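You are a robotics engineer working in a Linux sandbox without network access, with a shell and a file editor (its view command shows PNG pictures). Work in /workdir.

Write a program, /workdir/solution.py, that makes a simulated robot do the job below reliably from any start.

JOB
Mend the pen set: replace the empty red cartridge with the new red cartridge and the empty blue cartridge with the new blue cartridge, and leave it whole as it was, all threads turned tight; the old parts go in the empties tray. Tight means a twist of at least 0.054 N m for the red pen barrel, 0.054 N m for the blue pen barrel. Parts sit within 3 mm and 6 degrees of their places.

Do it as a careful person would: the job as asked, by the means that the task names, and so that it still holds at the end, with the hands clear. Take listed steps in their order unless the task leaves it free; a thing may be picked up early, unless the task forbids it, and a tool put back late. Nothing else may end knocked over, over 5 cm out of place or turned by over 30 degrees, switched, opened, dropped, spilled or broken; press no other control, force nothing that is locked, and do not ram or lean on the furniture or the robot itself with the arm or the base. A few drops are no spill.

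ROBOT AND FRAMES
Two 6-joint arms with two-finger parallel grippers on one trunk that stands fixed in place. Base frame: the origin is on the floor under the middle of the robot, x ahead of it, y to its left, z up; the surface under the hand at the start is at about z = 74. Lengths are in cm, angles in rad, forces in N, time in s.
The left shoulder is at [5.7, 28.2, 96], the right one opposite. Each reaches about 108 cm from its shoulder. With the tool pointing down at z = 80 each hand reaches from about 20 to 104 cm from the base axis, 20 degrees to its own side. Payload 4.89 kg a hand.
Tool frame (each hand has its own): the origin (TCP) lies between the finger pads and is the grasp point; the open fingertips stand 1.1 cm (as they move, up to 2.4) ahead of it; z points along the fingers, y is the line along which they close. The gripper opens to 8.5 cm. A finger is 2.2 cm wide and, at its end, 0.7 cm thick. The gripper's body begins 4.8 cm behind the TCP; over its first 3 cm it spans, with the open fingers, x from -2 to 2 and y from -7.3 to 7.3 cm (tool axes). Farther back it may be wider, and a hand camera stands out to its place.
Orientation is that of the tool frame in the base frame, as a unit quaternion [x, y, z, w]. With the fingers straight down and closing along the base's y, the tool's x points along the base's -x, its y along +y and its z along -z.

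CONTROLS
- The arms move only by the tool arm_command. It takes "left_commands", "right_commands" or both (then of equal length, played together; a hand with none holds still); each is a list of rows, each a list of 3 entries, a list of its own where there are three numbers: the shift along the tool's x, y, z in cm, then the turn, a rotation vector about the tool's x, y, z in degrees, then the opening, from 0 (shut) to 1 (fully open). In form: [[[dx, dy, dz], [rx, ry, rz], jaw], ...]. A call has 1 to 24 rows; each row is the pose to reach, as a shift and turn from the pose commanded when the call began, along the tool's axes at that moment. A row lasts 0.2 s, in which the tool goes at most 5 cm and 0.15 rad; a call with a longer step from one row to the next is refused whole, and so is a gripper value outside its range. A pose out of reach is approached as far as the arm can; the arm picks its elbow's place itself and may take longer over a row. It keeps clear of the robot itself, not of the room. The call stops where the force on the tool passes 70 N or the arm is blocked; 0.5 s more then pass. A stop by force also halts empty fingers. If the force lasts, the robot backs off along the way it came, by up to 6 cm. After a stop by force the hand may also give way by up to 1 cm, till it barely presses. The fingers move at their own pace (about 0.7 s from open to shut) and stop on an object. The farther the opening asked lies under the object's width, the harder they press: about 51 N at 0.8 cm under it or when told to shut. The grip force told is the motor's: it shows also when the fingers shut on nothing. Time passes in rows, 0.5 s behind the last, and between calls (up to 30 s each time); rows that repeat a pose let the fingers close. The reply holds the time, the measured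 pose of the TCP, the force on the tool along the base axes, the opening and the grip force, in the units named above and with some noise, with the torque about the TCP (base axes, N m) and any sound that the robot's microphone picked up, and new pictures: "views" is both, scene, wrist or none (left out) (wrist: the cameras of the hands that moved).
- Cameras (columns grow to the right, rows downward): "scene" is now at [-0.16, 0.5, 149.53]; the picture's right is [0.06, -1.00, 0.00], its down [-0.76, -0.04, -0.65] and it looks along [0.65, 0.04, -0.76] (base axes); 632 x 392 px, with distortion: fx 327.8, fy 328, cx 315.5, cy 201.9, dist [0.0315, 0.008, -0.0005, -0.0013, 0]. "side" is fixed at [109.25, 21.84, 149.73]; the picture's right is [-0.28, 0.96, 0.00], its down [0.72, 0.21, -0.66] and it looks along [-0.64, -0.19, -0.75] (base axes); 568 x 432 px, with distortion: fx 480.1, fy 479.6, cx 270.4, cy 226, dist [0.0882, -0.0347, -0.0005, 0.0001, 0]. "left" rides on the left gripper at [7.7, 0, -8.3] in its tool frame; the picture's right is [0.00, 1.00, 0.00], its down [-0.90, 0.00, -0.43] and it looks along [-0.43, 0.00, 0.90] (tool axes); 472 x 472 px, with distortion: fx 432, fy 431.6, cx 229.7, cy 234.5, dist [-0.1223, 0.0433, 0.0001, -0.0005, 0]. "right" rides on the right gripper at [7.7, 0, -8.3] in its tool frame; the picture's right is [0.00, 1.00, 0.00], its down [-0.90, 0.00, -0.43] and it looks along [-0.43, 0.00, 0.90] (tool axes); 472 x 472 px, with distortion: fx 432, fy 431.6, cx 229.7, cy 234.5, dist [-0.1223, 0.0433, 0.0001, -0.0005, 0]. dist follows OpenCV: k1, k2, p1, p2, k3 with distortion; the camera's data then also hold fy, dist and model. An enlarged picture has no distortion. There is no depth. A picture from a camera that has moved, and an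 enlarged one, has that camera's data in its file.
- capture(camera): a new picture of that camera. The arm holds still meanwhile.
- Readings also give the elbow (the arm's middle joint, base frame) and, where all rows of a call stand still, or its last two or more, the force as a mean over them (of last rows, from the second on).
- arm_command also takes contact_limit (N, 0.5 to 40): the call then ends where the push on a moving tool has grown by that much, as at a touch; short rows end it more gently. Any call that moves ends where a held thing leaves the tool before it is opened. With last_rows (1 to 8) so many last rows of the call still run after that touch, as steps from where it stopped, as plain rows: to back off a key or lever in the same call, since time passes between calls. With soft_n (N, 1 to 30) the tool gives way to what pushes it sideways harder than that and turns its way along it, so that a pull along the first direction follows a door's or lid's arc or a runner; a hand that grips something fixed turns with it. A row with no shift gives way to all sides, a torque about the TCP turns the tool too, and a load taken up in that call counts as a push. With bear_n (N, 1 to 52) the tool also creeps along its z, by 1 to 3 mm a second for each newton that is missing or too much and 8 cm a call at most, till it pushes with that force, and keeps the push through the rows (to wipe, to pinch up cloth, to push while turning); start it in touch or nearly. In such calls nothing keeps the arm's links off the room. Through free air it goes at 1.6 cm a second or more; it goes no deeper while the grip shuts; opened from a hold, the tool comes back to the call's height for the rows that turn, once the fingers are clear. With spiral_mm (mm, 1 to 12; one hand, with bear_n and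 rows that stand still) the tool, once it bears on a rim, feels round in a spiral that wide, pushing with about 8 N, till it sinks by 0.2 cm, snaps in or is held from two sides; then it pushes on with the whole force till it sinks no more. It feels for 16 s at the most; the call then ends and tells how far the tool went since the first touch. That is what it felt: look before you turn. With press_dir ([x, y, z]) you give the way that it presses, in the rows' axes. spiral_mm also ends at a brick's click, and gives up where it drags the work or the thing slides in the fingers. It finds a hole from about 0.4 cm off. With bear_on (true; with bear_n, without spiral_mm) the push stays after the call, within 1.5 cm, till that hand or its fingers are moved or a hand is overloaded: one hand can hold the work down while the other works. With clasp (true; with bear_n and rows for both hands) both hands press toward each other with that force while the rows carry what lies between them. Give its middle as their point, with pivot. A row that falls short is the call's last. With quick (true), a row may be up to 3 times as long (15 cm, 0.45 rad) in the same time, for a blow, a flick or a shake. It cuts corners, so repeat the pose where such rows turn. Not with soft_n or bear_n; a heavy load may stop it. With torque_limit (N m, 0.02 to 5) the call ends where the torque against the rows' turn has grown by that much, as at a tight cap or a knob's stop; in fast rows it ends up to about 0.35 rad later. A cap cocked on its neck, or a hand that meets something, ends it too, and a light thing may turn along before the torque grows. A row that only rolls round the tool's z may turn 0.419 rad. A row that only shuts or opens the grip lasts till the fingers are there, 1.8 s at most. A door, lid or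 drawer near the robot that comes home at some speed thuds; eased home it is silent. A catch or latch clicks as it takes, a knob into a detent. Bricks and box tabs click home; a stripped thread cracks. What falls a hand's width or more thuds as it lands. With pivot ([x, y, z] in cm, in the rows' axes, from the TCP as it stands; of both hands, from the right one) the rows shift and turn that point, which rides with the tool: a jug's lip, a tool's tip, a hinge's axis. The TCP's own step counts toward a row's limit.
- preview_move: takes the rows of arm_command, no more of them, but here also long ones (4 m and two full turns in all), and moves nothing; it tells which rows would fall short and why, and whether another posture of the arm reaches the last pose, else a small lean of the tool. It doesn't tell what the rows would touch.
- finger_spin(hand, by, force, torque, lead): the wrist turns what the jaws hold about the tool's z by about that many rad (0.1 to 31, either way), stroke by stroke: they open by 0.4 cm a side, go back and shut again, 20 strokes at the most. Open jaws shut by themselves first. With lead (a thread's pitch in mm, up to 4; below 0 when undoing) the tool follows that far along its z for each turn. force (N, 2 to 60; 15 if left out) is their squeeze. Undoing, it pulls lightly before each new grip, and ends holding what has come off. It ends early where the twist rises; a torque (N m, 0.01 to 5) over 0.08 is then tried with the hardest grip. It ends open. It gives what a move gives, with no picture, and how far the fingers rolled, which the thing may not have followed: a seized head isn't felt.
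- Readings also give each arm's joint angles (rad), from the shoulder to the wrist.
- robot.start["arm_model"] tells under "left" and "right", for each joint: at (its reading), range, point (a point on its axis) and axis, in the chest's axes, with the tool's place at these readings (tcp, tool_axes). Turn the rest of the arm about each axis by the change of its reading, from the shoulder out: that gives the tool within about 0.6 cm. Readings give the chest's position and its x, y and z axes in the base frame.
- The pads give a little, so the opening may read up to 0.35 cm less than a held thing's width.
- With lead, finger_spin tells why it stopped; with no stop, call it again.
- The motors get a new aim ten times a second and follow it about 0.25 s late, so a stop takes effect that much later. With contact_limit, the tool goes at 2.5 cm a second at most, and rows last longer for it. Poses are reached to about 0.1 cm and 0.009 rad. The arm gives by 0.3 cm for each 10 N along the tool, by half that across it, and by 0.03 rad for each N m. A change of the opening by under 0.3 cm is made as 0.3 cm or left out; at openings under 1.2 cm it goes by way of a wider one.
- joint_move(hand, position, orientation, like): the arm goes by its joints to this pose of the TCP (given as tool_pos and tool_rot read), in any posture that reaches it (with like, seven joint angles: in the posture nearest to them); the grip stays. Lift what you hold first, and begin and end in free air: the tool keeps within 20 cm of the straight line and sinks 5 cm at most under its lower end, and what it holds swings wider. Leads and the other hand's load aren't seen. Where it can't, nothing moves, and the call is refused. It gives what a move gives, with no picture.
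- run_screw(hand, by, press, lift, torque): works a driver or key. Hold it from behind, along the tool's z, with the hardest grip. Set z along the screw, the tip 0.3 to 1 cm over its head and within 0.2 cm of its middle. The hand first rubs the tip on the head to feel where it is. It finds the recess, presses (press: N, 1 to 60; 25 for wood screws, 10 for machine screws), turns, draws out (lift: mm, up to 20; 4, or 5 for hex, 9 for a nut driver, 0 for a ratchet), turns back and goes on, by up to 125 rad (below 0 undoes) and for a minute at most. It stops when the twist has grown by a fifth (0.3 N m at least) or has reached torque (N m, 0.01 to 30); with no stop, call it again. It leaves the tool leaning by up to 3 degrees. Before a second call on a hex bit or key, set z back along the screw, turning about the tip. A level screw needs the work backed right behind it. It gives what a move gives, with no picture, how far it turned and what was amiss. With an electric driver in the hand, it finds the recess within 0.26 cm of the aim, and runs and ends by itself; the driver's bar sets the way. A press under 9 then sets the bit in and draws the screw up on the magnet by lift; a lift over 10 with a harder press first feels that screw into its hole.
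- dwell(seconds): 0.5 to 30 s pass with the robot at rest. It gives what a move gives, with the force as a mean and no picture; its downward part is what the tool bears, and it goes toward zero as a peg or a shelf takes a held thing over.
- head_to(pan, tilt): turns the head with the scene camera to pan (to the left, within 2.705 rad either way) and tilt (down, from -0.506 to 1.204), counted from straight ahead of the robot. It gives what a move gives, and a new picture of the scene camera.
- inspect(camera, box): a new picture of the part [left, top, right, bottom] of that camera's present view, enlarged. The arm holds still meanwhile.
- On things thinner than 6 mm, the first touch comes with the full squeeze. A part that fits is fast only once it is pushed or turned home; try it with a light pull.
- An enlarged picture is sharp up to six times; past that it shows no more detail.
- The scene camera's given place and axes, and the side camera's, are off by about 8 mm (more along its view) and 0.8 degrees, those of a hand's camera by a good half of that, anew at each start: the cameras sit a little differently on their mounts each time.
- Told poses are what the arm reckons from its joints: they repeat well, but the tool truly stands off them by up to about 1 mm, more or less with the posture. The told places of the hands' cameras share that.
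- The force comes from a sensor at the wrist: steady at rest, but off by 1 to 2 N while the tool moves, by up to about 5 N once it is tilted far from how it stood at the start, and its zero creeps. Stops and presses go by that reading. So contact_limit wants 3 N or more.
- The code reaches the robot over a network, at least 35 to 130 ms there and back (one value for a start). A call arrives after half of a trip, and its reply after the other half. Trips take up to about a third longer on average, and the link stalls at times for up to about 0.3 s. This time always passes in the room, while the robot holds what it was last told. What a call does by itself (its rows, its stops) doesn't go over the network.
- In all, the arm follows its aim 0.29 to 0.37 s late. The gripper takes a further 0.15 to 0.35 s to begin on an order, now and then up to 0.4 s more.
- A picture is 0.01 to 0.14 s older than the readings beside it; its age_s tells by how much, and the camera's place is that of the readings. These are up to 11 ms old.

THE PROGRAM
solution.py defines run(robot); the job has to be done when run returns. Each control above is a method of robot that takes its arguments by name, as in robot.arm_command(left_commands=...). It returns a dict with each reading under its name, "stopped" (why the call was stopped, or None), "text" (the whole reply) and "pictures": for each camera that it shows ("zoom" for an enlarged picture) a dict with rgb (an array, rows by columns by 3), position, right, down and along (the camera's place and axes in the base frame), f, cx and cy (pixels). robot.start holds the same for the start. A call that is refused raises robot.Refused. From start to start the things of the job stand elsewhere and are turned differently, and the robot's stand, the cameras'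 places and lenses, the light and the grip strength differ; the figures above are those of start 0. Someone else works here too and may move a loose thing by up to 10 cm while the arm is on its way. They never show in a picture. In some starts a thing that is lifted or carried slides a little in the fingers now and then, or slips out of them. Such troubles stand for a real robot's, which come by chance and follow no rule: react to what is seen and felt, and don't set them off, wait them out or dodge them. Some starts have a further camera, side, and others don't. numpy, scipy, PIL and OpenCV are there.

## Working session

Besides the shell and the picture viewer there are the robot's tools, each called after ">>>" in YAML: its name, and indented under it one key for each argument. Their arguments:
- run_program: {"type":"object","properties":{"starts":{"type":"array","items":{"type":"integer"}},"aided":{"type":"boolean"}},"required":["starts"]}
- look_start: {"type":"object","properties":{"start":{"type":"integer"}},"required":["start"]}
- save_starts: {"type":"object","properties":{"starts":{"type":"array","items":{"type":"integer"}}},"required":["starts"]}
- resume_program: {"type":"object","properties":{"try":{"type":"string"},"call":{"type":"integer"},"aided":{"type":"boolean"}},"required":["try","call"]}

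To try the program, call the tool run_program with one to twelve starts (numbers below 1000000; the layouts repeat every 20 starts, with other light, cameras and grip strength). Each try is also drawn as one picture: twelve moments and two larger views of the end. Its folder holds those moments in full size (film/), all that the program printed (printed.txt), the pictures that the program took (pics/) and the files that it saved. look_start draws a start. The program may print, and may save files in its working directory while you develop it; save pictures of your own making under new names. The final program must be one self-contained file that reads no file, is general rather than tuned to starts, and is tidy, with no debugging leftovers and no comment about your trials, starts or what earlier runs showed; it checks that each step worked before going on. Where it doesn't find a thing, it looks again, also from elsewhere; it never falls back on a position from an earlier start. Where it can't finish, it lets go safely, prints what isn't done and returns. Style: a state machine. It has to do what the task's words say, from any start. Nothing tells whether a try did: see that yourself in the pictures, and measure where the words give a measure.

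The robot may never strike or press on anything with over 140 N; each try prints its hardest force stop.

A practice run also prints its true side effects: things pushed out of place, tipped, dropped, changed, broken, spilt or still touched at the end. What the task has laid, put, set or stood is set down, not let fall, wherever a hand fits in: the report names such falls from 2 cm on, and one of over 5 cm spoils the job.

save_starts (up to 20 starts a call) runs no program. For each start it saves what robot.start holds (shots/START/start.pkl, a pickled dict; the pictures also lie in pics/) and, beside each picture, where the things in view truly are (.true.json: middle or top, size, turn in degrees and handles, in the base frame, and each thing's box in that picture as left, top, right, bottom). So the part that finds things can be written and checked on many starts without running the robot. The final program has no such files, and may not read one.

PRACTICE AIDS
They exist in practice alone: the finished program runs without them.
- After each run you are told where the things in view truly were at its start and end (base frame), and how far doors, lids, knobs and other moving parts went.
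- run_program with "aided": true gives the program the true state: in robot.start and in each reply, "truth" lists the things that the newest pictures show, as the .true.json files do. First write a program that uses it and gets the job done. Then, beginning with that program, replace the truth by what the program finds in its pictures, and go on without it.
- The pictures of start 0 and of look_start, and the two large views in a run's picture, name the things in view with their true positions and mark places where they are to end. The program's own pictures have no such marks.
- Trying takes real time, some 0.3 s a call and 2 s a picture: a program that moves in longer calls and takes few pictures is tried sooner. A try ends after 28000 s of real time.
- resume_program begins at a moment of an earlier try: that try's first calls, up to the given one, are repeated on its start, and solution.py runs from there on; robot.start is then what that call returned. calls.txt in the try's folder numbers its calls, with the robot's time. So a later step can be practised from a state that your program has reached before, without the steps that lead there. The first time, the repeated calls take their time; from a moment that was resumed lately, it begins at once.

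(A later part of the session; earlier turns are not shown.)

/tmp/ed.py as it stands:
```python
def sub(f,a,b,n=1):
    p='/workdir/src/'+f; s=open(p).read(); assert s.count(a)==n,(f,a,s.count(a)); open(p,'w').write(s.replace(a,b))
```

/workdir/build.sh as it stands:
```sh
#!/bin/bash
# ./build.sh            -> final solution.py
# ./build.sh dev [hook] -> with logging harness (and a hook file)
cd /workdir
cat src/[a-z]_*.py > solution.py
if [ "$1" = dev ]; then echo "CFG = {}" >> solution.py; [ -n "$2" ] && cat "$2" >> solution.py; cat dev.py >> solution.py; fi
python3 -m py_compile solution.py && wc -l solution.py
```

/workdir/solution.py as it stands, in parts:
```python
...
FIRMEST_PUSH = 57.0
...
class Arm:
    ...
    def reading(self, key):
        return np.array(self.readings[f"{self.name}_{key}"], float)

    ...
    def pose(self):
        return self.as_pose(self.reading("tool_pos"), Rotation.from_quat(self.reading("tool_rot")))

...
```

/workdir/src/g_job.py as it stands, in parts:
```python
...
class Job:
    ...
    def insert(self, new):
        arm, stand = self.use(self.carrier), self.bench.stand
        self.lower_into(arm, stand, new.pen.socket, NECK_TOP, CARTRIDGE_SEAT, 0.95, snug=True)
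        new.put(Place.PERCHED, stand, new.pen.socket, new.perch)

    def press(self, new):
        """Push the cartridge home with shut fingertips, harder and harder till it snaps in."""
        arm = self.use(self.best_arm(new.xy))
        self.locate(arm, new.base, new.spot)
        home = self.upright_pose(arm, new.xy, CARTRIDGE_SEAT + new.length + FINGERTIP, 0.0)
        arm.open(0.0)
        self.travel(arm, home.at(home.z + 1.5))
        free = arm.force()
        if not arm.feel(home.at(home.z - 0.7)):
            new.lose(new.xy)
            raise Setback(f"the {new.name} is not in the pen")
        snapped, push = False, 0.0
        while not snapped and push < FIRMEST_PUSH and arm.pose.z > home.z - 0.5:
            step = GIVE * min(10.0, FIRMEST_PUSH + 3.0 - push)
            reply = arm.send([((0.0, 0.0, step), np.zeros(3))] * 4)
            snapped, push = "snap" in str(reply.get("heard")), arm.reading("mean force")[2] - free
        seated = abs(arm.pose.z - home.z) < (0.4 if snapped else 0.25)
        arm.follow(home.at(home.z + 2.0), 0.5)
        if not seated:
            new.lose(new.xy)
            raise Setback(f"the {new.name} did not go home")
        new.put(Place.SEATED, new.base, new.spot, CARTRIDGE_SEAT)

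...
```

>>> run_program:
  starts: [3012,3013,3014,3015,3016,3017,3018,3019,4104,4108,4109,4110]
  aided: false

```text
start 3012: the program ran to its end; ended at 688 s after 344 calls; force stops 0; side effects: none; picture: runs/044_start3012/film.png
truly, at the start (base frame, cm): pen stand middle [77.6, -8.2, 77.3], turned -93.0 degrees; red nib section middle [77.8, -4.0, 79.3], turned -93.0 degrees; red cartridge middle [71.8, -30.7, 77.1], turned -89.0 degrees; red pen barrel middle [77.8, -4.0, 84.2], turned -93.0 degrees; blue nib section middle [77.4, -12.4, 79.3], turned -93.0 degrees; blue cartridge middle [76.0, -22.6, 77.1], turned -89.0 degrees; blue pen barrel middle [77.4, -12.4, 84.2], turned -93.0 degrees; empties tray top [68.4, 13.7, 75.2], turned -89.0 degrees; empties tray middle [68.4, 13.7, 76.0], turned -89.0 degrees; black cartridge middle [71.7, -26.7, 77.1], turned -89.0 degrees; green cartridge middle [71.6, -22.7, 77.1], turned -89.0 degrees; cartridge holder middle [73.9, -26.7, 75.6], turned -89.0 degrees; barrel rest middle [78.4, 13.9, 76.2], turned -89.0 degrees; teal work mat middle [72.4, -6.2, 74.4], turned -89.0 degrees
truly, at the end (base frame, cm): pen stand middle [77.7, -8.2, 77.3], turned -93.0 degrees; red nib section middle [77.9, -4.1, 79.3], turned -93.0 degrees; red cartridge middle [77.9, -4.1, 82.0], turned -89.0 degrees; red pen barrel middle [77.9, -4.1, 84.2], turned 160.0 degrees; blue nib section middle [77.5, -12.4, 79.3], turned -93.0 degrees; blue cartridge middle [77.5, -12.4, 82.0], turned -93.0 degrees; blue pen barrel middle [77.5, -12.4, 84.2], turned 146.0 degrees; empty blue cartridge middle [68.3, 17.8, 75.6], turned 85.0 degrees; empties tray top [68.5, 13.7, 75.2], turned -89.0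 degrees
The red barrel is screwed tight with 0.20 N m.
The blue barrel is screwed tight with 0.19 N m.
Both pens are mended.

start 3013: the program ran to its end; ended at 705 s after 352 calls; force stops 0; side effects: none; picture: runs/044_start3013/film.png
truly, at the start (base frame, cm): pen stand middle [64.1, -4.9, 77.3], turned -71.0 degrees; red nib section middle [62.7, -0.9, 79.3], turned -71.0 degrees; red cartridge middle [62.6, -32.5, 77.1], turned -88.0 degrees; red pen barrel middle [62.7, -0.9, 84.2], turned -71.0 degrees; blue nib section middle [65.4, -8.9, 79.3], turned -71.0 degrees; blue cartridge middle [66.8, -24.4, 77.1], turned -88.0 degrees; blue pen barrel middle [65.4, -8.9, 84.2], turned -71.0 degrees; empties tray top [59.0, 11.9, 75.2], turned -88.0 degrees; black cartridge middle [62.5, -28.5, 77.1], turned -88.0 degrees; green cartridge middle [62.4, -24.5, 77.1], turned -88.0 degrees; cartridge holder middle [64.7, -28.4, 75.6], turned -88.0 degrees; empties tray middle [59.0, 11.9, 76.0], turned -88.0 degrees; barrel rest middle [69.0, 12.2, 76.2], turned -88.0 degrees; teal work mat middle [63.1, -8.0, 74.4], turned -88.0 degrees
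truly, at the end (base frame, cm): pen stand middle [64.3, -4.9, 77.3], turned -71.0 degrees; red nib section middle [63.0, -1.0, 79.3], turned -71.0 degrees; red cartridge middle [63.0, -1.0, 82.0], turned -85.0 degrees; red pen barrel middle [63.0, -1.0, 84.2], turned 178.0 degrees; blue nib section middle [65.7, -8.9, 79.3], turned -71.0 degrees; blue cartridge middle [65.7, -8.9, 81.9], turned -84.0 degrees; blue pen barrel middle [65.7, -8.9, 84.2], turned 177.0 degrees; empty red cartridge middle [59.5, 11.4, 75.6], turned -89.0 degrees; empties tray top [59.1, 11.9, 75.2], turned -88.0 degrees; black cartridge middle [62.8, -28.7, 77.1], turned -89.0 degrees; green cartridge middle [62.7, -24.7, 77.1], turned -89.0 degrees; cartridge holder middle [65.0, -28.7, 75.6], turned -89.0 degrees
The red barrel is screwed tight with 0.15 N m.
The blue barrel is screwed tight with 0.15 N m.
Both pens are mended.

start 3014: the program ran to its end; ended at 659 s after 332 calls; force stops 0; side effects: none; picture: runs/044_start3014/film.png
truly, at the start (base frame, cm): pen stand middle [66.8, -4.1, 77.3], turned -79.0 degrees; red nib section middle [66.0, 0.0, 79.3], turned -79.0 degrees; red cartridge middle [62.0, -26.5, 77.1], turned -89.0 degrees; red pen barrel middle [66.0, 0.0, 84.2], turned -79.0 degrees; blue nib section middle [67.6, -8.3, 79.3], turned -79.0 degrees; blue cartridge middle [66.3, -18.5, 77.1], turned -89.0 degrees; blue pen barrel middle [67.6, -8.3, 84.2], turned -79.0 degrees; empties tray top [52.7, -5.8, 75.2], turned -91.0 degrees; mounting board middle [65.0, -68.0, 90.1], turned -90.0 degrees; glue tin middle [85.0, -68.0, 90.9], turned -180.0 degrees; black cartridge middle [62.0, -22.5, 77.1], turned -89.0 degrees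; barrel rest middle [69.1, 18.1, 76.2], turned -89.0 degrees; cartridge holder middle [64.2, -22.5, 75.6], turned -89.0 degrees; green cartridge middle [61.9, -18.5, 77.1], turned -89.0 degrees; teal work mat middle [62.9, -2.0, 74.4], turned -89.0 degrees; empties tray middle [52.7, -5.8, 76.0], turned -91.0 degrees
truly, at the end (base frame, cm): pen stand middle [67.0, -4.0, 77.3], turned -78.0 degrees; red nib section middle [66.1, 0.1, 79.3], turned -78.0 degrees; red cartridge middle [66.1, 0.1, 82.0], turned -94.0 degrees; red pen barrel middle [66.1, 0.1, 84.2], turned 165.0 degrees; blue nib section middle [67.8, -8.2, 79.3], turned -78.0 degrees; blue cartridge middle [67.8, -8.2, 81.9], turned -85.0 degrees; blue pen barrel middle [67.8, -8.2, 84.2], turned 164.0 degrees; empty blue cartridge middle [53.9, -7.8, 75.6], turned -84.0 degrees; empties tray top [52.8, -5.7, 75.2], turned -91.0 degrees; mounting board middle [65.0, -68.0, 90.1], turned -90.0 degrees; black cartridge middle [62.1, -22.5, 77.1], turned -89.0 degrees
The red barrel is screwed tight with 0.17 N m.
The blue barrel is screwed tight with 0.17 N m.
Both pens are mended.

start 3015: the program ran to its end; ended at 675 s after 333 calls; force stops 0; side effects: none; picture: runs/044_start3015/film.png
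truly, at the start (base frame, cm): pen stand middle [64.0, 7.6, 77.3], turned -115.0 degrees; red nib section middle [65.8, 11.4, 79.3], turned -115.0 degrees; red cartridge middle [66.7, -16.3, 77.1], turned -90.0 degrees; red pen barrel middle [65.8, 11.4, 84.2], turned -115.0 degrees; blue cartridge middle [71.2, -8.3, 77.1], turned -90.0 degrees; blue pen barrel middle [62.3, 3.8, 84.2], turned -115.0 degrees; empties tray top [64.8, 28.2, 75.2], turned -90.0 degrees; black cartridge middle [66.8, -12.3, 77.1], turned -90.0 degrees; green cartridge middle [66.8, -8.3, 77.1], turned -90.0 degrees; cartridge holder middle [69.0, -12.3, 75.6], turned -90.0 degrees; empties tray middle [64.8, 28.2, 76.0], turned -90.0 degrees; teal work mat middle [68.1, 8.2, 74.4], turned -90.0 degrees; tester pen leaflet middle [93.7, 2.2, 87.3], turned -90.0 degrees; barrel rest middle [74.8, 28.1, 76.2], turned -90.0 degrees
truly, at the end (base frame, cm): pen stand middle [64.3, 7.7, 77.3], turned -115.0 degrees; red nib section middle [66.1, 11.6, 79.3], turned -115.0 degrees; red cartridge middle [66.1, 11.6, 82.0], turned -90.0 degrees; red pen barrel middle [66.1, 11.6, 84.2], turned 133.0 degrees; blue nib section middle [62.5, 3.9, 79.3], turned -115.0 degrees; blue cartridge middle [62.5, 3.9, 82.0], turned -96.0 degrees; blue pen barrel middle [62.5, 3.9, 84.2], turned 131.0 degrees; empty blue cartridge middle [65.4, 28.8, 75.6], turned 93.0 degrees; empties tray top [64.8, 28.2, 75.2], turned -90.0 degrees; mounting board middle [70.0, -63.0, 90.1], turned -90.0 degrees; empties tray middle [64.8, 28.2, 76.0], turned -90.0 degrees
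The red barrel is screwed tight with 0.13 N m.
The blue barrel is screwed tight with 0.13 N m.
Both pens are mended.

start 3016: the program ran to its end; ended at 666 s after 335 calls; force stops 0; side effects: none; picture: runs/044_start3016/film.png
truly, at the start (base frame, cm): pen stand middle [66.9, -11.4, 77.3], turned -97.0 degrees; red nib section middle [67.4, -7.3, 79.3], turned -97.0 degrees; red cartridge middle [62.4, -32.9, 77.1], turned -90.0 degrees; red pen barrel middle [67.4, -7.3, 84.2], turned -97.0 degrees; blue nib section middle [66.3, -15.6, 79.3], turned -97.0 degrees; blue cartridge middle [66.8, -24.9, 77.1], turned -90.0 degrees; blue pen barrel middle [66.3, -15.6, 84.2], turned -97.0 degrees; empties tray top [60.1, 11.6, 75.2], turned -90.0 degrees; empties tray middle [60.1, 11.6, 76.0], turned -90.0 degrees; barrel rest middle [70.1, 11.6, 76.2], turned -90.0 degrees; black cartridge middle [62.4, -28.9, 77.1], turned -90.0 degrees; cartridge holder middle [64.6, -28.9, 75.6], turned -90.0 degrees; green cartridge middle [62.4, -24.9, 77.1], turned -90.0 degrees; teal work mat middle [63.6, -8.4, 74.4], turned -90.0 degrees; mounting board middle [65.0, -78.0, 90.1], turned -90.0 degrees; glue tin middle [85.0, -78.0, 90.9], turned -180.0 degrees
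truly, at the end (base frame, cm): pen stand middle [67.1, -11.5, 77.3], turned -97.0 degrees; red nib section middle [67.6, -7.3, 79.3], turned -97.0 degrees; red cartridge middle [67.6, -7.3, 82.0], turned -93.0 degrees; red pen barrel middle [67.6, -7.3, 84.2], turned 149.0 degrees; blue nib section middle [66.5, -15.7, 79.3], turned -97.0 degrees; blue cartridge middle [66.5, -15.7, 82.0], turned -91.0 degrees; blue pen barrel middle [66.5, -15.7, 84.2], turned 141.0 degrees; empty red cartridge middle [59.9, 11.5, 75.6], turned -90.0 degrees; empty blue cartridge middle [60.7, 7.3, 75.6], turned -93.0 degrees; empties tray top [60.2, 11.5, 75.2], turned -90.0 degrees; black cartridge middle [62.5, -29.0, 77.1], turned -90.0 degrees; green cartridge middle [62.5, -25.0, 77.1], turned -90.0 degrees; cartridge holder middle [64.7, -29.0, 75.6], turned -90.0 degrees
The red barrel is screwed tight with 0.17 N m.
The blue barrel is screwed tight with 0.17 N m.
Both pens are mended.

start 3017: the program ran to its end; ended at 642 s after 327 calls; force stops 0; side effects: none; picture: runs/044_start3017/film.png
truly, at the start (base frame, cm): pen stand middle [63.4, 4.9, 77.3], turned -103.0 degrees; red nib section middle [64.4, 9.0, 79.3], turned -103.0 degrees; red cartridge middle [60.9, -17.8, 77.1], turned -91.0 degrees; red pen barrel middle [64.4, 9.0, 84.2], turned -103.0 degrees; blue nib section middle [62.5, 0.8, 79.3], turned -103.0 degrees; blue cartridge middle [65.4, -9.8, 77.1], turned -91.0 degrees; blue pen barrel middle [62.5, 0.8, 84.2], turned -103.0 degrees; empties tray top [59.1, 26.7, 75.2], turned -91.0 degrees; empties tray middle [59.1, 26.7, 76.0], turned -91.0 degrees; barrel rest middle [69.1, 26.6, 76.2], turned -91.0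 degrees; black cartridge middle [60.9, -13.8, 77.1], turned -91.0 degrees; cartridge holder middle [63.1, -13.8, 75.6], turned -91.0 degrees; green cartridge middle [61.0, -9.8, 77.1], turned -91.0 degrees; teal work mat middle [62.4, 6.7, 74.4], turned -91.0 degrees; mounting board middle [65.0, -63.0, 90.1], turned -90.0 degrees; tester pen leaflet middle [90.1, 1.9, 87.3], turned -91.0 degrees
truly, at the end (base frame, cm): pen stand middle [63.6, 4.9, 77.3], turned -103.0 degrees; red nib section middle [64.6, 9.0, 79.3], turned -103.0 degrees; red cartridge middle [64.6, 9.0, 82.0], turned -90.0 degrees; red pen barrel middle [64.6, 9.0, 84.2], turned 144.0 degrees; blue nib section middle [62.7, 0.8, 79.3], turned -103.0 degrees; blue cartridge middle [62.7, 0.8, 82.0], turned -91.0 degrees; blue pen barrel middle [62.7, 0.8, 84.2], turned 142.0 degrees; empties tray top [59.2, 26.7, 75.2], turned -91.0 degrees; mounting board middle [65.0, -63.0, 90.1], turned -90.0 degrees; empties tray middle [59.2, 26.7, 76.0], turned -91.0 degrees
The red barrel is screwed tight with 0.17 N m.
The blue barrel is screwed tight with 0.17 N m.
Both pens are mended.

start 3018: the program ran to its end; ended at 690 s after 346 calls; force stops 0; side effects: none; picture: runs/044_start3018/film.png
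truly, at the start (base frame, cm): pen stand middle [64.3, -4.8, 77.3], turned -63.0 degrees; red nib section middle [62.4, -1.0, 79.3], turned -63.0 degrees; red cartridge middle [62.3, -32.3, 77.1], turned -91.0 degrees; red pen barrel middle [62.4, -1.0, 84.2], turned -63.0 degrees; blue cartridge middle [66.8, -24.3, 77.1], turned -91.0 degrees; blue pen barrel middle [66.2, -8.6, 84.2], turned -63.0 degrees; empties tray top [60.5, 12.3, 75.2], turned -91.0 degrees; barrel rest middle [70.5, 12.1, 76.2], turned -91.0 degrees; empties tray middle [60.5, 12.3, 76.0], turned -91.0 degrees; black cartridge middle [62.4, -28.3, 77.1], turned -91.0 degrees; green cartridge middle [62.4, -24.3, 77.1], turned -91.0 degrees; teal work mat middle [63.8, -7.8, 74.4], turned -91.0 degrees; cartridge holder middle [64.6, -28.3, 75.6], turned -91.0 degrees; tester pen leaflet middle [90.1, -7.5, 87.3], turned -90.0 degrees
truly, at the end (base frame, cm): pen stand middle [64.4, -5.0, 77.3], turned -64.0 degrees; red nib section middle [62.6, -1.3, 79.3], turned -64.0 degrees; red cartridge middle [62.6, -1.3, 81.9], turned -99.0 degrees; red pen barrel middle [62.6, -1.3, 84.2], turned -177.0 degrees; blue nib section middle [66.3, -8.8, 79.3], turned -64.0 degrees; blue cartridge middle [66.3, -8.8, 82.0], turned -87.0 degrees; blue pen barrel middle [66.3, -8.8, 84.2], turned 178.0 degrees; empty red cartridge middle [59.7, 13.5, 75.6], turned -90.0 degrees; empty blue cartridge middle [60.6, 8.5, 75.6], turned -94.0 degrees; empties tray top [60.6, 12.2, 75.2], turned -91.0 degrees; black cartridge middle [62.2, -28.5, 77.1], turned -91.0 degrees; green cartridge middle [62.3, -24.5, 77.1], turned -91.0 degrees; cartridge holder middle [64.4, -28.5, 75.6], turned -91.0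 degrees
The red barrel is screwed tight with 0.19 N m.
The blue barrel is screwed tight with 0.16 N m.
Both pens are mended.

start 3019: the program ran to its end; ended at 812 s after 422 calls; force stops 0; side effects: none; picture: runs/044_start3019/film.png
truly, at the start (base frame, cm): pen stand middle [75.1, -8.3, 77.3], turned -86.0 degrees; red nib section middle [74.8, -4.1, 79.3], turned -86.0 degrees; red cartridge middle [71.8, -35.4, 77.1], turned -91.0 degrees; red pen barrel middle [74.8, -4.1, 84.2], turned -86.0 degrees; blue nib section middle [75.4, -12.5, 79.3], turned -86.0 degrees; blue cartridge middle [76.4, -27.5, 77.1], turned -91.0 degrees; blue pen barrel middle [75.4, -12.5, 84.2], turned -86.0 degrees; empties tray top [70.1, 9.1, 75.2], turned -91.0 degrees; black cartridge middle [71.9, -31.4, 77.1], turned -91.0 degrees; green cartridge middle [72.0, -27.4, 77.1], turned -91.0 degrees; cartridge holder middle [74.1, -31.4, 75.6], turned -91.0 degrees; teal work mat middle [73.4, -10.9, 74.4], turned -91.0 degrees; empties tray middle [70.1, 9.1, 76.0], turned -91.0 degrees; barrel rest middle [80.1, 9.0, 76.2], turned -91.0 degrees
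truly, at the end (base frame, cm): pen stand middle [75.3, -7.6, 77.3], turned -87.0 degrees; red nib section middle [75.1, -3.4, 79.3], turned -87.0 degrees; red cartridge middle [75.1, -3.4, 82.0], turned -91.0 degrees; red pen barrel middle [75.1, -3.4, 84.2], turned 162.0 degrees; blue nib section middle [75.6, -11.8, 79.3], turned -87.0 degrees; blue cartridge middle [75.6, -11.8, 81.9], turned 115.0 degrees; blue pen barrel middle [75.6, -11.8, 84.2], turned 155.0 degrees; empties tray top [70.2, 9.1, 75.2], turned -91.0 degrees
The red barrel is screwed tight with 0.17 N m.
INSERT (new blue cartridge): the new blue cartridge slipped from the fingers
The blue barrel is screwed tight with 0.19 N m.
Both pens are mended.

start 4104: the program ran to its end; ended at 683 s after 330 calls; force stops 0; side effects: none; picture: runs/044_start4104/film.png
truly, at the start (base frame, cm): pen stand middle [67.2, 7.5, 77.3], turned -77.0 degrees; red nib section middle [66.2, 11.6, 79.3], turned -77.0 degrees; red cartridge middle [67.3, -13.9, 77.1], turned -88.0 degrees; red pen barrel middle [66.2, 11.6, 84.2], turned -77.0 degrees; blue nib section middle [68.1, 3.5, 79.3], turned -77.0 degrees; blue cartridge middle [71.5, -5.7, 77.1], turned -88.0 degrees; blue pen barrel middle [68.1, 3.5, 84.2], turned -77.0 degrees; empties tray top [63.7, 30.6, 75.2], turned -88.0 degrees; empties tray middle [63.7, 30.6, 76.0], turned -88.0 degrees; black cartridge middle [67.2, -9.9, 77.1], turned -88.0 degrees; green cartridge middle [67.1, -5.9, 77.1], turned -88.0 degrees; cartridge holder middle [69.4, -9.8, 75.6], turned -88.0 degrees; barrel rest middle [73.7, 30.8, 76.2], turned -88.0 degrees; teal work mat middle [67.8, 10.7, 74.4], turned -88.0 degrees
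truly, at the end (base frame, cm): pen stand middle [67.5, 7.4, 77.3], turned -77.0 degrees; red nib section middle [66.6, 11.5, 79.3], turned -77.0 degrees; red cartridge middle [66.6, 11.5, 82.0], turned -87.0 degrees; red pen barrel middle [66.6, 11.5, 84.2], turned 172.0 degrees; blue nib section middle [68.5, 3.4, 79.3], turned -77.0 degrees; blue cartridge middle [68.5, 3.4, 82.0], turned -89.0 degrees; blue pen barrel middle [68.5, 3.4, 84.2], turned 165.0 degrees; empty blue cartridge middle [64.0, 27.6, 75.6], turned 86.0 degrees; empties tray top [63.8, 30.5, 75.2], turned -88.0 degrees; mounting board middle [70.0, -58.0, 90.1], turned -90.0 degrees; empties tray middle [63.8, 30.5, 76.0], turned -88.0 degrees
The red barrel is screwed tight with 0.17 N m.
The blue barrel is screwed tight with 0.16 N m.
Both pens are mended.

start 4108: the program ran to its end; ended at 656 s after 329 calls; force stops 0; side effects: none; picture: runs/044_start4108/film.png
truly, at the start (base frame, cm): pen stand middle [68.8, 11.1, 77.3], turned -90.0 degrees; red nib section middle [68.8, 15.3, 79.3], turned -90.0 degrees; red cartridge middle [62.7, -16.6, 77.1], turned -89.0 degrees; red pen barrel middle [68.8, 15.3, 84.2], turned -90.0 degrees; blue nib section middle [68.8, 6.9, 79.3], turned -90.0 degrees; blue cartridge middle [67.0, -8.5, 77.1], turned -89.0 degrees; blue pen barrel middle [68.8, 6.9, 84.2], turned -90.0 degrees; empties tray top [56.7, 6.7, 75.2], turned -166.0 degrees; black cartridge middle [62.6, -12.6, 77.1], turned -89.0 degrees; cartridge holder middle [64.8, -12.5, 75.6], turned -89.0 degrees; green cartridge middle [62.6, -8.6, 77.1], turned -89.0 degrees; barrel rest middle [69.8, 28.0, 76.2], turned -89.0 degrees; mounting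 board middle [65.0, -58.0, 90.1], turned -90.0 degrees; empties tray middle [56.7, 6.7, 76.0], turned -166.0 degrees; teal work mat middle [63.6, 8.0, 74.4], turned -89.0 degrees; glue tin middle [85.0, -58.0, 90.9], turned 180.0 degrees
truly, at the end (base frame, cm): pen stand middle [68.8, 11.4, 77.3], turned -90.0 degrees; red nib section middle [68.8, 15.6, 79.3], turned -90.0 degrees; red cartridge middle [68.8, 15.6, 82.1], turned -89.0 degrees; red pen barrel middle [68.8, 15.6, 84.2], turned 157.0 degrees; blue nib section middle [68.8, 7.2, 79.3], turned -90.0 degrees; blue cartridge middle [68.8, 7.2, 82.0], turned -89.0 degrees; blue pen barrel middle [68.8, 7.2, 84.2], turned 157.0 degrees; empty red cartridge middle [56.3, 7.5, 75.6], turned -166.0 degrees; empty blue cartridge middle [57.6, 6.8, 75.6], turned -164.0 degrees; empties tray top [56.8, 6.7, 75.2], turned -166.0 degrees; mounting board middle [65.0, -58.0, 90.1], turned -90.0 degrees
The red barrel is screwed tight with 0.22 N m.
The blue barrel is screwed tight with 0.20 N m.
Both pens are mended.

start 4109: the program ran to its end; ended at 694 s after 340 calls; force stops 0; side effects: none; picture: runs/044_start4109/film.png
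truly, at the start (base frame, cm): pen stand middle [70.4, -3.1, 77.3], turned -144.0 degrees; red nib section middle [73.8, -0.6, 79.3], turned -144.0 degrees; red cartridge middle [70.6, -24.5, 77.1], turned -92.0 degrees; red pen barrel middle [73.8, -0.6, 84.2], turned -144.0 degrees; blue nib section middle [67.0, -5.5, 79.3], turned -144.0 degrees; blue cartridge middle [75.2, -16.6, 77.1], turned -92.0 degrees; blue pen barrel middle [67.0, -5.5, 84.2], turned -144.0 degrees; empties tray top [69.4, 20.1, 75.2], turned -92.0 degrees; empties tray middle [69.4, 20.1, 76.0], turned -92.0 degrees; barrel rest middle [79.4, 19.8, 76.2], turned -92.0 degrees; black cartridge middle [70.7, -20.5, 77.1], turned -92.0 degrees; green cartridge middle [70.8, -16.5, 77.1], turned -92.0 degrees; cartridge holder middle [72.9, -20.5, 75.6], turned -92.0 degrees; teal work mat middle [72.4, 0.0, 74.4], turned -92.0 degrees; tester pen leaflet middle [100.2, 13.8, 87.3], turned -91.0 degrees
truly, at the end (base frame, cm): pen stand middle [70.7, -2.9, 77.3], turned -144.0 degrees; red nib section middle [74.1, -0.4, 79.3], turned -144.0 degrees; red cartridge middle [74.1, -0.4, 82.0], turned -93.0 degrees; red pen barrel middle [74.1, -0.4, 84.2], turned 107.0 degrees; blue nib section middle [67.3, -5.4, 79.3], turned -144.0 degrees; blue cartridge middle [67.3, -5.4, 81.9], turned -96.0 degrees; blue pen barrel middle [67.3, -5.4, 84.2], turned 105.0 degrees; empties tray top [69.5, 20.1, 75.2], turned -92.0 degrees
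The red barrel is screwed tight with 0.19 N m.
The blue barrel is screwed tight with 0.25 N m.
Both pens are mended.

start 4110: the program ran to its end; ended at 672 s after 329 calls; force stops 0; side effects: none; picture: runs/044_start4110/film.png
truly, at the start (base frame, cm): pen stand middle [66.2, -13.1, 77.3], turned -102.0 degrees; red nib section middle [67.1, -9.0, 79.3], turned -102.0 degrees; red cartridge middle [61.1, -38.2, 77.1], turned -91.0 degrees; red pen barrel middle [67.1, -9.0, 84.2], turned -102.0 degrees; blue cartridge middle [65.7, -30.3, 77.1], turned -91.0 degrees; blue pen barrel middle [65.3, -17.2, 84.2], turned -102.0 degrees; empties tray top [59.8, 6.3, 75.2], turned -91.0 degrees; mounting board middle [65.0, -78.0, 90.1], turned -90.0 degrees; black cartridge middle [61.2, -34.2, 77.1], turned -91.0 degrees; empties tray middle [59.8, 6.3, 76.0], turned -91.0 degrees; cartridge holder middle [63.4, -34.3, 75.6], turned -91.0 degrees; green cartridge middle [61.3, -30.2, 77.1], turned -91.0 degrees; barrel rest middle [69.8, 6.1, 76.2], turned -91.0 degrees; glue tin middle [85.0, -78.0, 90.9], turned 180.0 degrees
truly, at the end (base frame, cm): pen stand middle [66.6, -13.2, 77.3], turned -102.0 degrees; red nib section middle [67.4, -9.1, 79.3], turned -102.0 degrees; red cartridge middle [67.4, -9.1, 81.9], turned -92.0 degrees; red pen barrel middle [67.4, -9.1, 84.2], turned 144.0 degrees; blue nib section middle [65.7, -17.3, 79.3], turned -102.0 degrees; blue cartridge middle [65.7, -17.3, 82.0], turned -90.0 degrees; blue pen barrel middle [65.7, -17.3, 84.2], turned 143.0 degrees; empty red cartridge middle [58.8, 5.9, 75.6], turned -97.0 degrees; empty blue cartridge middle [60.0, 10.4, 75.6], turned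 -90.0 degrees; empties tray top [59.9, 6.3, 75.2], turned -91.0 degrees; black cartridge middle [61.5, -34.3, 77.1], turned -90.0 degrees; green cartridge middle [61.6, -30.3, 77.1], turned -91.0 degrees; cartridge holder middle [63.7, -34.3, 75.6], turned -90.0 degrees
The red barrel is screwed tight with 0.15 N m.
The blue barrel is screwed tight with 0.20 N m.
Both pens are mended.
```

```bash
cd /workdir && python3 trays.py 'runs/044*' /tmp/trays044.png; awk '$4=="capture"{printf "%s(%s) ", $1, $2}' runs/044_start4108/calls.txt; echo; sed -n 104,142p runs/044_start4108/calls.txt | awk '{printf "%s:%s:%s ", $1, $2, substr($4,1,3)}'; echo; ls runs/044_start4108/pics | grep png | tr '\n' ' '
```

```text
1(0.1) 4(5.2) 6(9.8) 8(14.3) 10(18.8) 13(27.8) 15(32.4) 17(37.0) 19(41.5) 22(50.1) 52(112.2) 59(123.6) 66(137.9) 79(169.6) 84(179.5) 90(195.8) 95(207.7) 108(228.7) 116(242.5) 127(258.9) 139(279.1) 145(290.1) 173(346.2) 202(407.2) 210(423.4) 217(436.4) 229(464.3) 235(476.0) 242(493.2) 247(502.3) 259(520.8) 271(543.7) 283(561.2) 296(583.1) 303(599.8) 
104:223.5:arm 105:225.1:arm 106:227.6:arm 107:228.6:arm 108:228.7:cap 109:229.6:arm 110:233.2:arm 111:235.6:arm 112:238.1:arm 113:240.1:arm 114:241.4:arm 115:242.4:arm 116:242.5:cap 117:244.2:arm 118:245.4:arm 119:246.7:arm 120:248.9:arm 121:250.5:arm 122:252.0:arm 123:253.6:arm 124:255.1:arm 125:257.1:arm 126:258.8:arm 127:258.9:cap 128:260.6:arm 129:264.3:arm 130:265.3:arm 131:268.5:arm 132:270.2:arm 133:271.8:arm 134:273.3:arm 135:274.8:arm 136:276.2:arm 137:277.2:arm 138:278.9:arm 139:279.1:cap 140:280.0:arm 141:282.4:arm 142:287.3:arm 
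```

View /tmp/trays044.png

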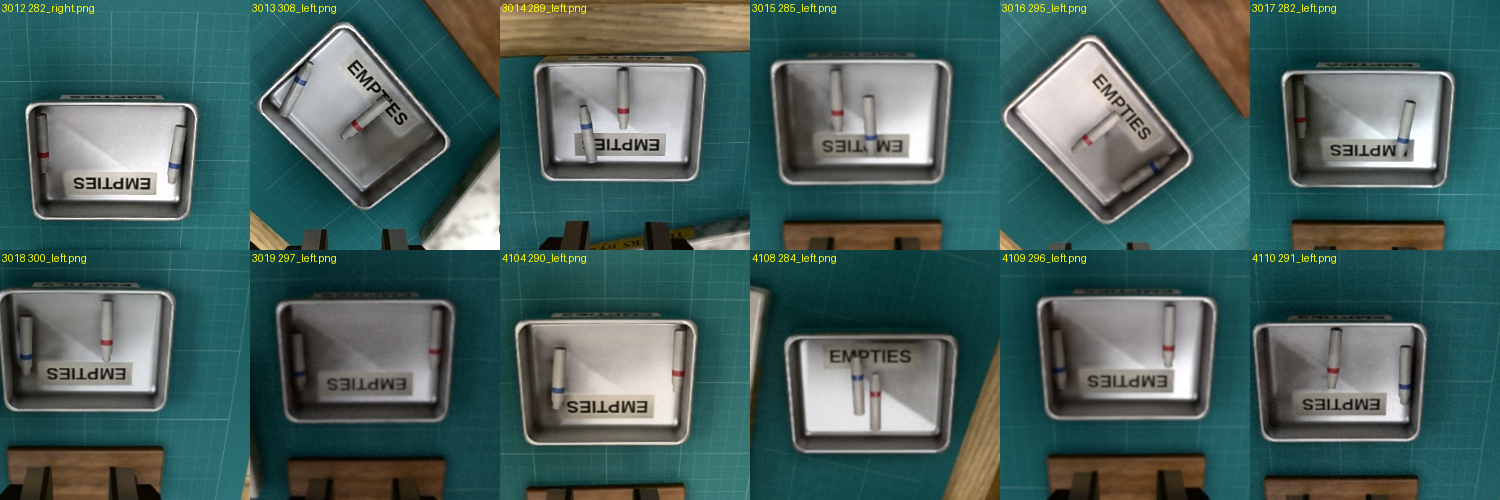

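```bash
cd /workdir && cat src/[a-z]_*.py > solution.py && cat >> solution.py <<'E'


def run(robot):
    s = robot.start
    h = min(('left', 'right'), key=lambda h: s[h + '_tool_pos'][2])
    print(h, s[h + '_tool_pos'], s.get(h + '_mean force'), 'heard', s.get('heard'))
    def z(): return [t['centre'] for t in robot.capture(camera=h)['truth'] if t['name'] == 'red cartridge' and 'centre' in t]
    def go(dz, jaw, n=4):
        r = robot.arm_command(**{h + '_commands': [[[0, 0, dz], [0, 0, 0], jaw]] * n}); print(' ', dz, r[h + '_tool_pos'][2], r[h + '_mean force'][2], r[h + '_grip_width'], r.get('heard')); return r
    r = go(-2.5, 0.0); print(z())
    top = r[h + '_tool_pos'][2]
    go(0, 0.25); go((top - 84.1) / 2, 0.25); go((top - 84.1) / 2, 0.25); go(0, 0.0)
    for _ in range(2): go(-0.12, 0.0)
    go(0.24, 0.0); go(0, 0.25); go(-3.0, 0.25); print(z())
    go(0, 0.0)
    for dz in (0.7, 0.3, 0.3, 0.3, 0.3): go(dz, 0.0)
    go(-2.5, 0.0); print(z())
E
python3 -m py_compile solution.py
```

```text
(no output)
```

>>> resume_program:
  try: "044_start4108"
  call: 124
  aided: true

```text
start 4108: the program ran to its end; ended at 284 s after 20 calls; force stops 0; side effects: none; picture: runs/045_start4108/film.png
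truly, at the start (base frame, cm): pen stand middle [68.8, 11.1, 77.3], turned -90.0 degrees; red nib section middle [68.8, 15.3, 79.3], turned -90.0 degrees; red cartridge middle [62.7, -16.6, 77.1], turned -89.0 degrees; red pen barrel middle [68.8, 15.3, 84.2], turned -90.0 degrees; blue nib section middle [68.8, 6.9, 79.3], turned -90.0 degrees; blue cartridge middle [67.0, -8.5, 77.1], turned -89.0 degrees; blue pen barrel middle [68.8, 6.9, 84.2], turned -90.0 degrees; empties tray top [56.7, 6.7, 75.2], turned -166.0 degrees; black cartridge middle [62.6, -12.6, 77.1], turned -89.0 degrees; cartridge holder middle [64.8, -12.5, 75.6], turned -89.0 degrees; green cartridge middle [62.6, -8.6, 77.1], turned -89.0 degrees; barrel rest middle [69.8, 28.0, 76.2], turned -89.0 degrees; mounting board middle [65.0, -58.0, 90.1], turned -90.0 degrees; empties tray middle [56.7, 6.7, 76.0], turned -166.0 degrees; teal work mat middle [63.6, 8.0, 74.4], turned -89.0 degrees; glue tin middle [85.0, -58.0, 90.9], turned 180.0 degrees
truly, at the end (base frame, cm): pen stand middle [68.9, 11.2, 77.3], turned -91.0 degrees; red nib section middle [69.0, 15.4, 79.3], turned -91.0 degrees; red cartridge middle [69.0, 15.5, 82.0], turned -89.0 degrees; red pen barrel middle [69.8, 31.2, 79.2], turned 157.0 degrees; blue nib section middle [68.9, 7.0, 79.3], turned -91.0 degrees; blue cartridge middle [67.0, -8.5, 77.1], turned -89.0 degrees; blue pen barrel middle [68.9, 7.0, 84.2], turned -91.0 degrees; empty red cartridge middle [56.2, 7.3, 75.6], turned -160.0 degrees; empties tray top [56.7, 6.7, 75.2], turned -166.0 degrees; teal work mat middle [63.6, 8.0, 74.4], turned -89.0 degrees; barrel rest middle [69.9, 28.1, 76.2], turned -89.0 degrees; empties tray middle [56.7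, 6.7, 76.0], turned -166.0 degrees; tester pen leaflet middle [90.3, 12.9, 87.3], turned -89.0 degrees; green cartridge middle [62.6, -8.5, 77.1], turned -89.0 degrees; black cartridge middle [62.7, -12.5, 77.1], turned -89.0 degrees; cartridge holder middle [64.9, -12.5, 75.6], turned -89.0 degrees
left [69.08, 15.48, 86.31] [-0.42, 0.45, 16.93] heard snap
  -2.5 88.06 -0.33 0.0 None
[[69.0, 15.4, 82.1]]
  0 88.06 -0.74 2.08 None
  1.980000000000004 86.04 0.33 2.08 None
  1.980000000000004 84.07 0.14 2.08 None
  0 84.08 0.62 0.72 None
  -0.12 84.08 -1.68 0.72 None
  -0.12 84.08 -4.7 0.72 None
  0.24 84.08 0.53 0.72 None
  0 84.08 0.02 2.08 None
  -3.0 87.06 0.14 2.08 None
[[69.0, 15.4, 82.1]]
  0 87.06 -0.01 0.0 None
  0.7 86.36 -0.11 0.0 None
  0.3 86.34 5.45 0.0 None
  0.3 86.31 9.97 0.0 None
  0.3 86.31 15.86 0.0 None
  0.3 86.22 20.6 0.0 None
  -2.5 87.65 0.09 0.0 None
[[69.0, 15.5, 82.0]]
```

```bash
cd /workdir && cat > /tmp/e5.py <<'E'
import sys; sys.path.insert(0, '/tmp')
from ed import sub
sub('g_job.py', '''harder and harder till it snaps in."""''', '''ever harder, till one push past its snap."""''')
sub('g_job.py', '''        snapped, push = False, 0.0
        while not snapped and push < FIRMEST_PUSH and arm.pose.z > home.z - 0.5:
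''', '''        snapped, through, push = False, False, 0.0
        while not through and push < FIRMEST_PUSH and arm.pose.z > home.z - 0.5:
''')
sub('g_job.py', '''            snapped, push = "snap" in str(reply.get("heard")), arm.reading("mean force")[2] - free
''', '''            through, snapped = snapped, snapped or "snap" in str(reply.get("heard"))
            push = arm.reading("mean force")[2] - free
''')
E
python3 /tmp/e5.py && ./build.sh && diff final_044.py solution.py; awk 'length > 100' solution.py | wc -l; cp src/*.py src_bak6/; cp solution.py final_046.py
```

```text
1698 solution.py
1504c1504
<         """Push the cartridge home with shut fingertips, harder and harder till it snaps in."""
---
>         """Push the cartridge home with shut fingertips, ever harder, till one push past its snap."""
1514,1515c1514,1515
<         snapped, push = False, 0.0
<         while not snapped and push < FIRMEST_PUSH and arm.pose.z > home.z - 0.5:
---
>         snapped, through, push = False, False, 0.0
>         while not through and push < FIRMEST_PUSH and arm.pose.z > home.z - 0.5:
1518c1518,1519
<             snapped, push = "snap" in str(reply.get("heard")), arm.reading("mean force")[2] - free
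---
>             through, snapped = snapped, snapped or "snap" in str(reply.get("heard"))
>             push = arm.reading("mean force")[2] - free
1
```

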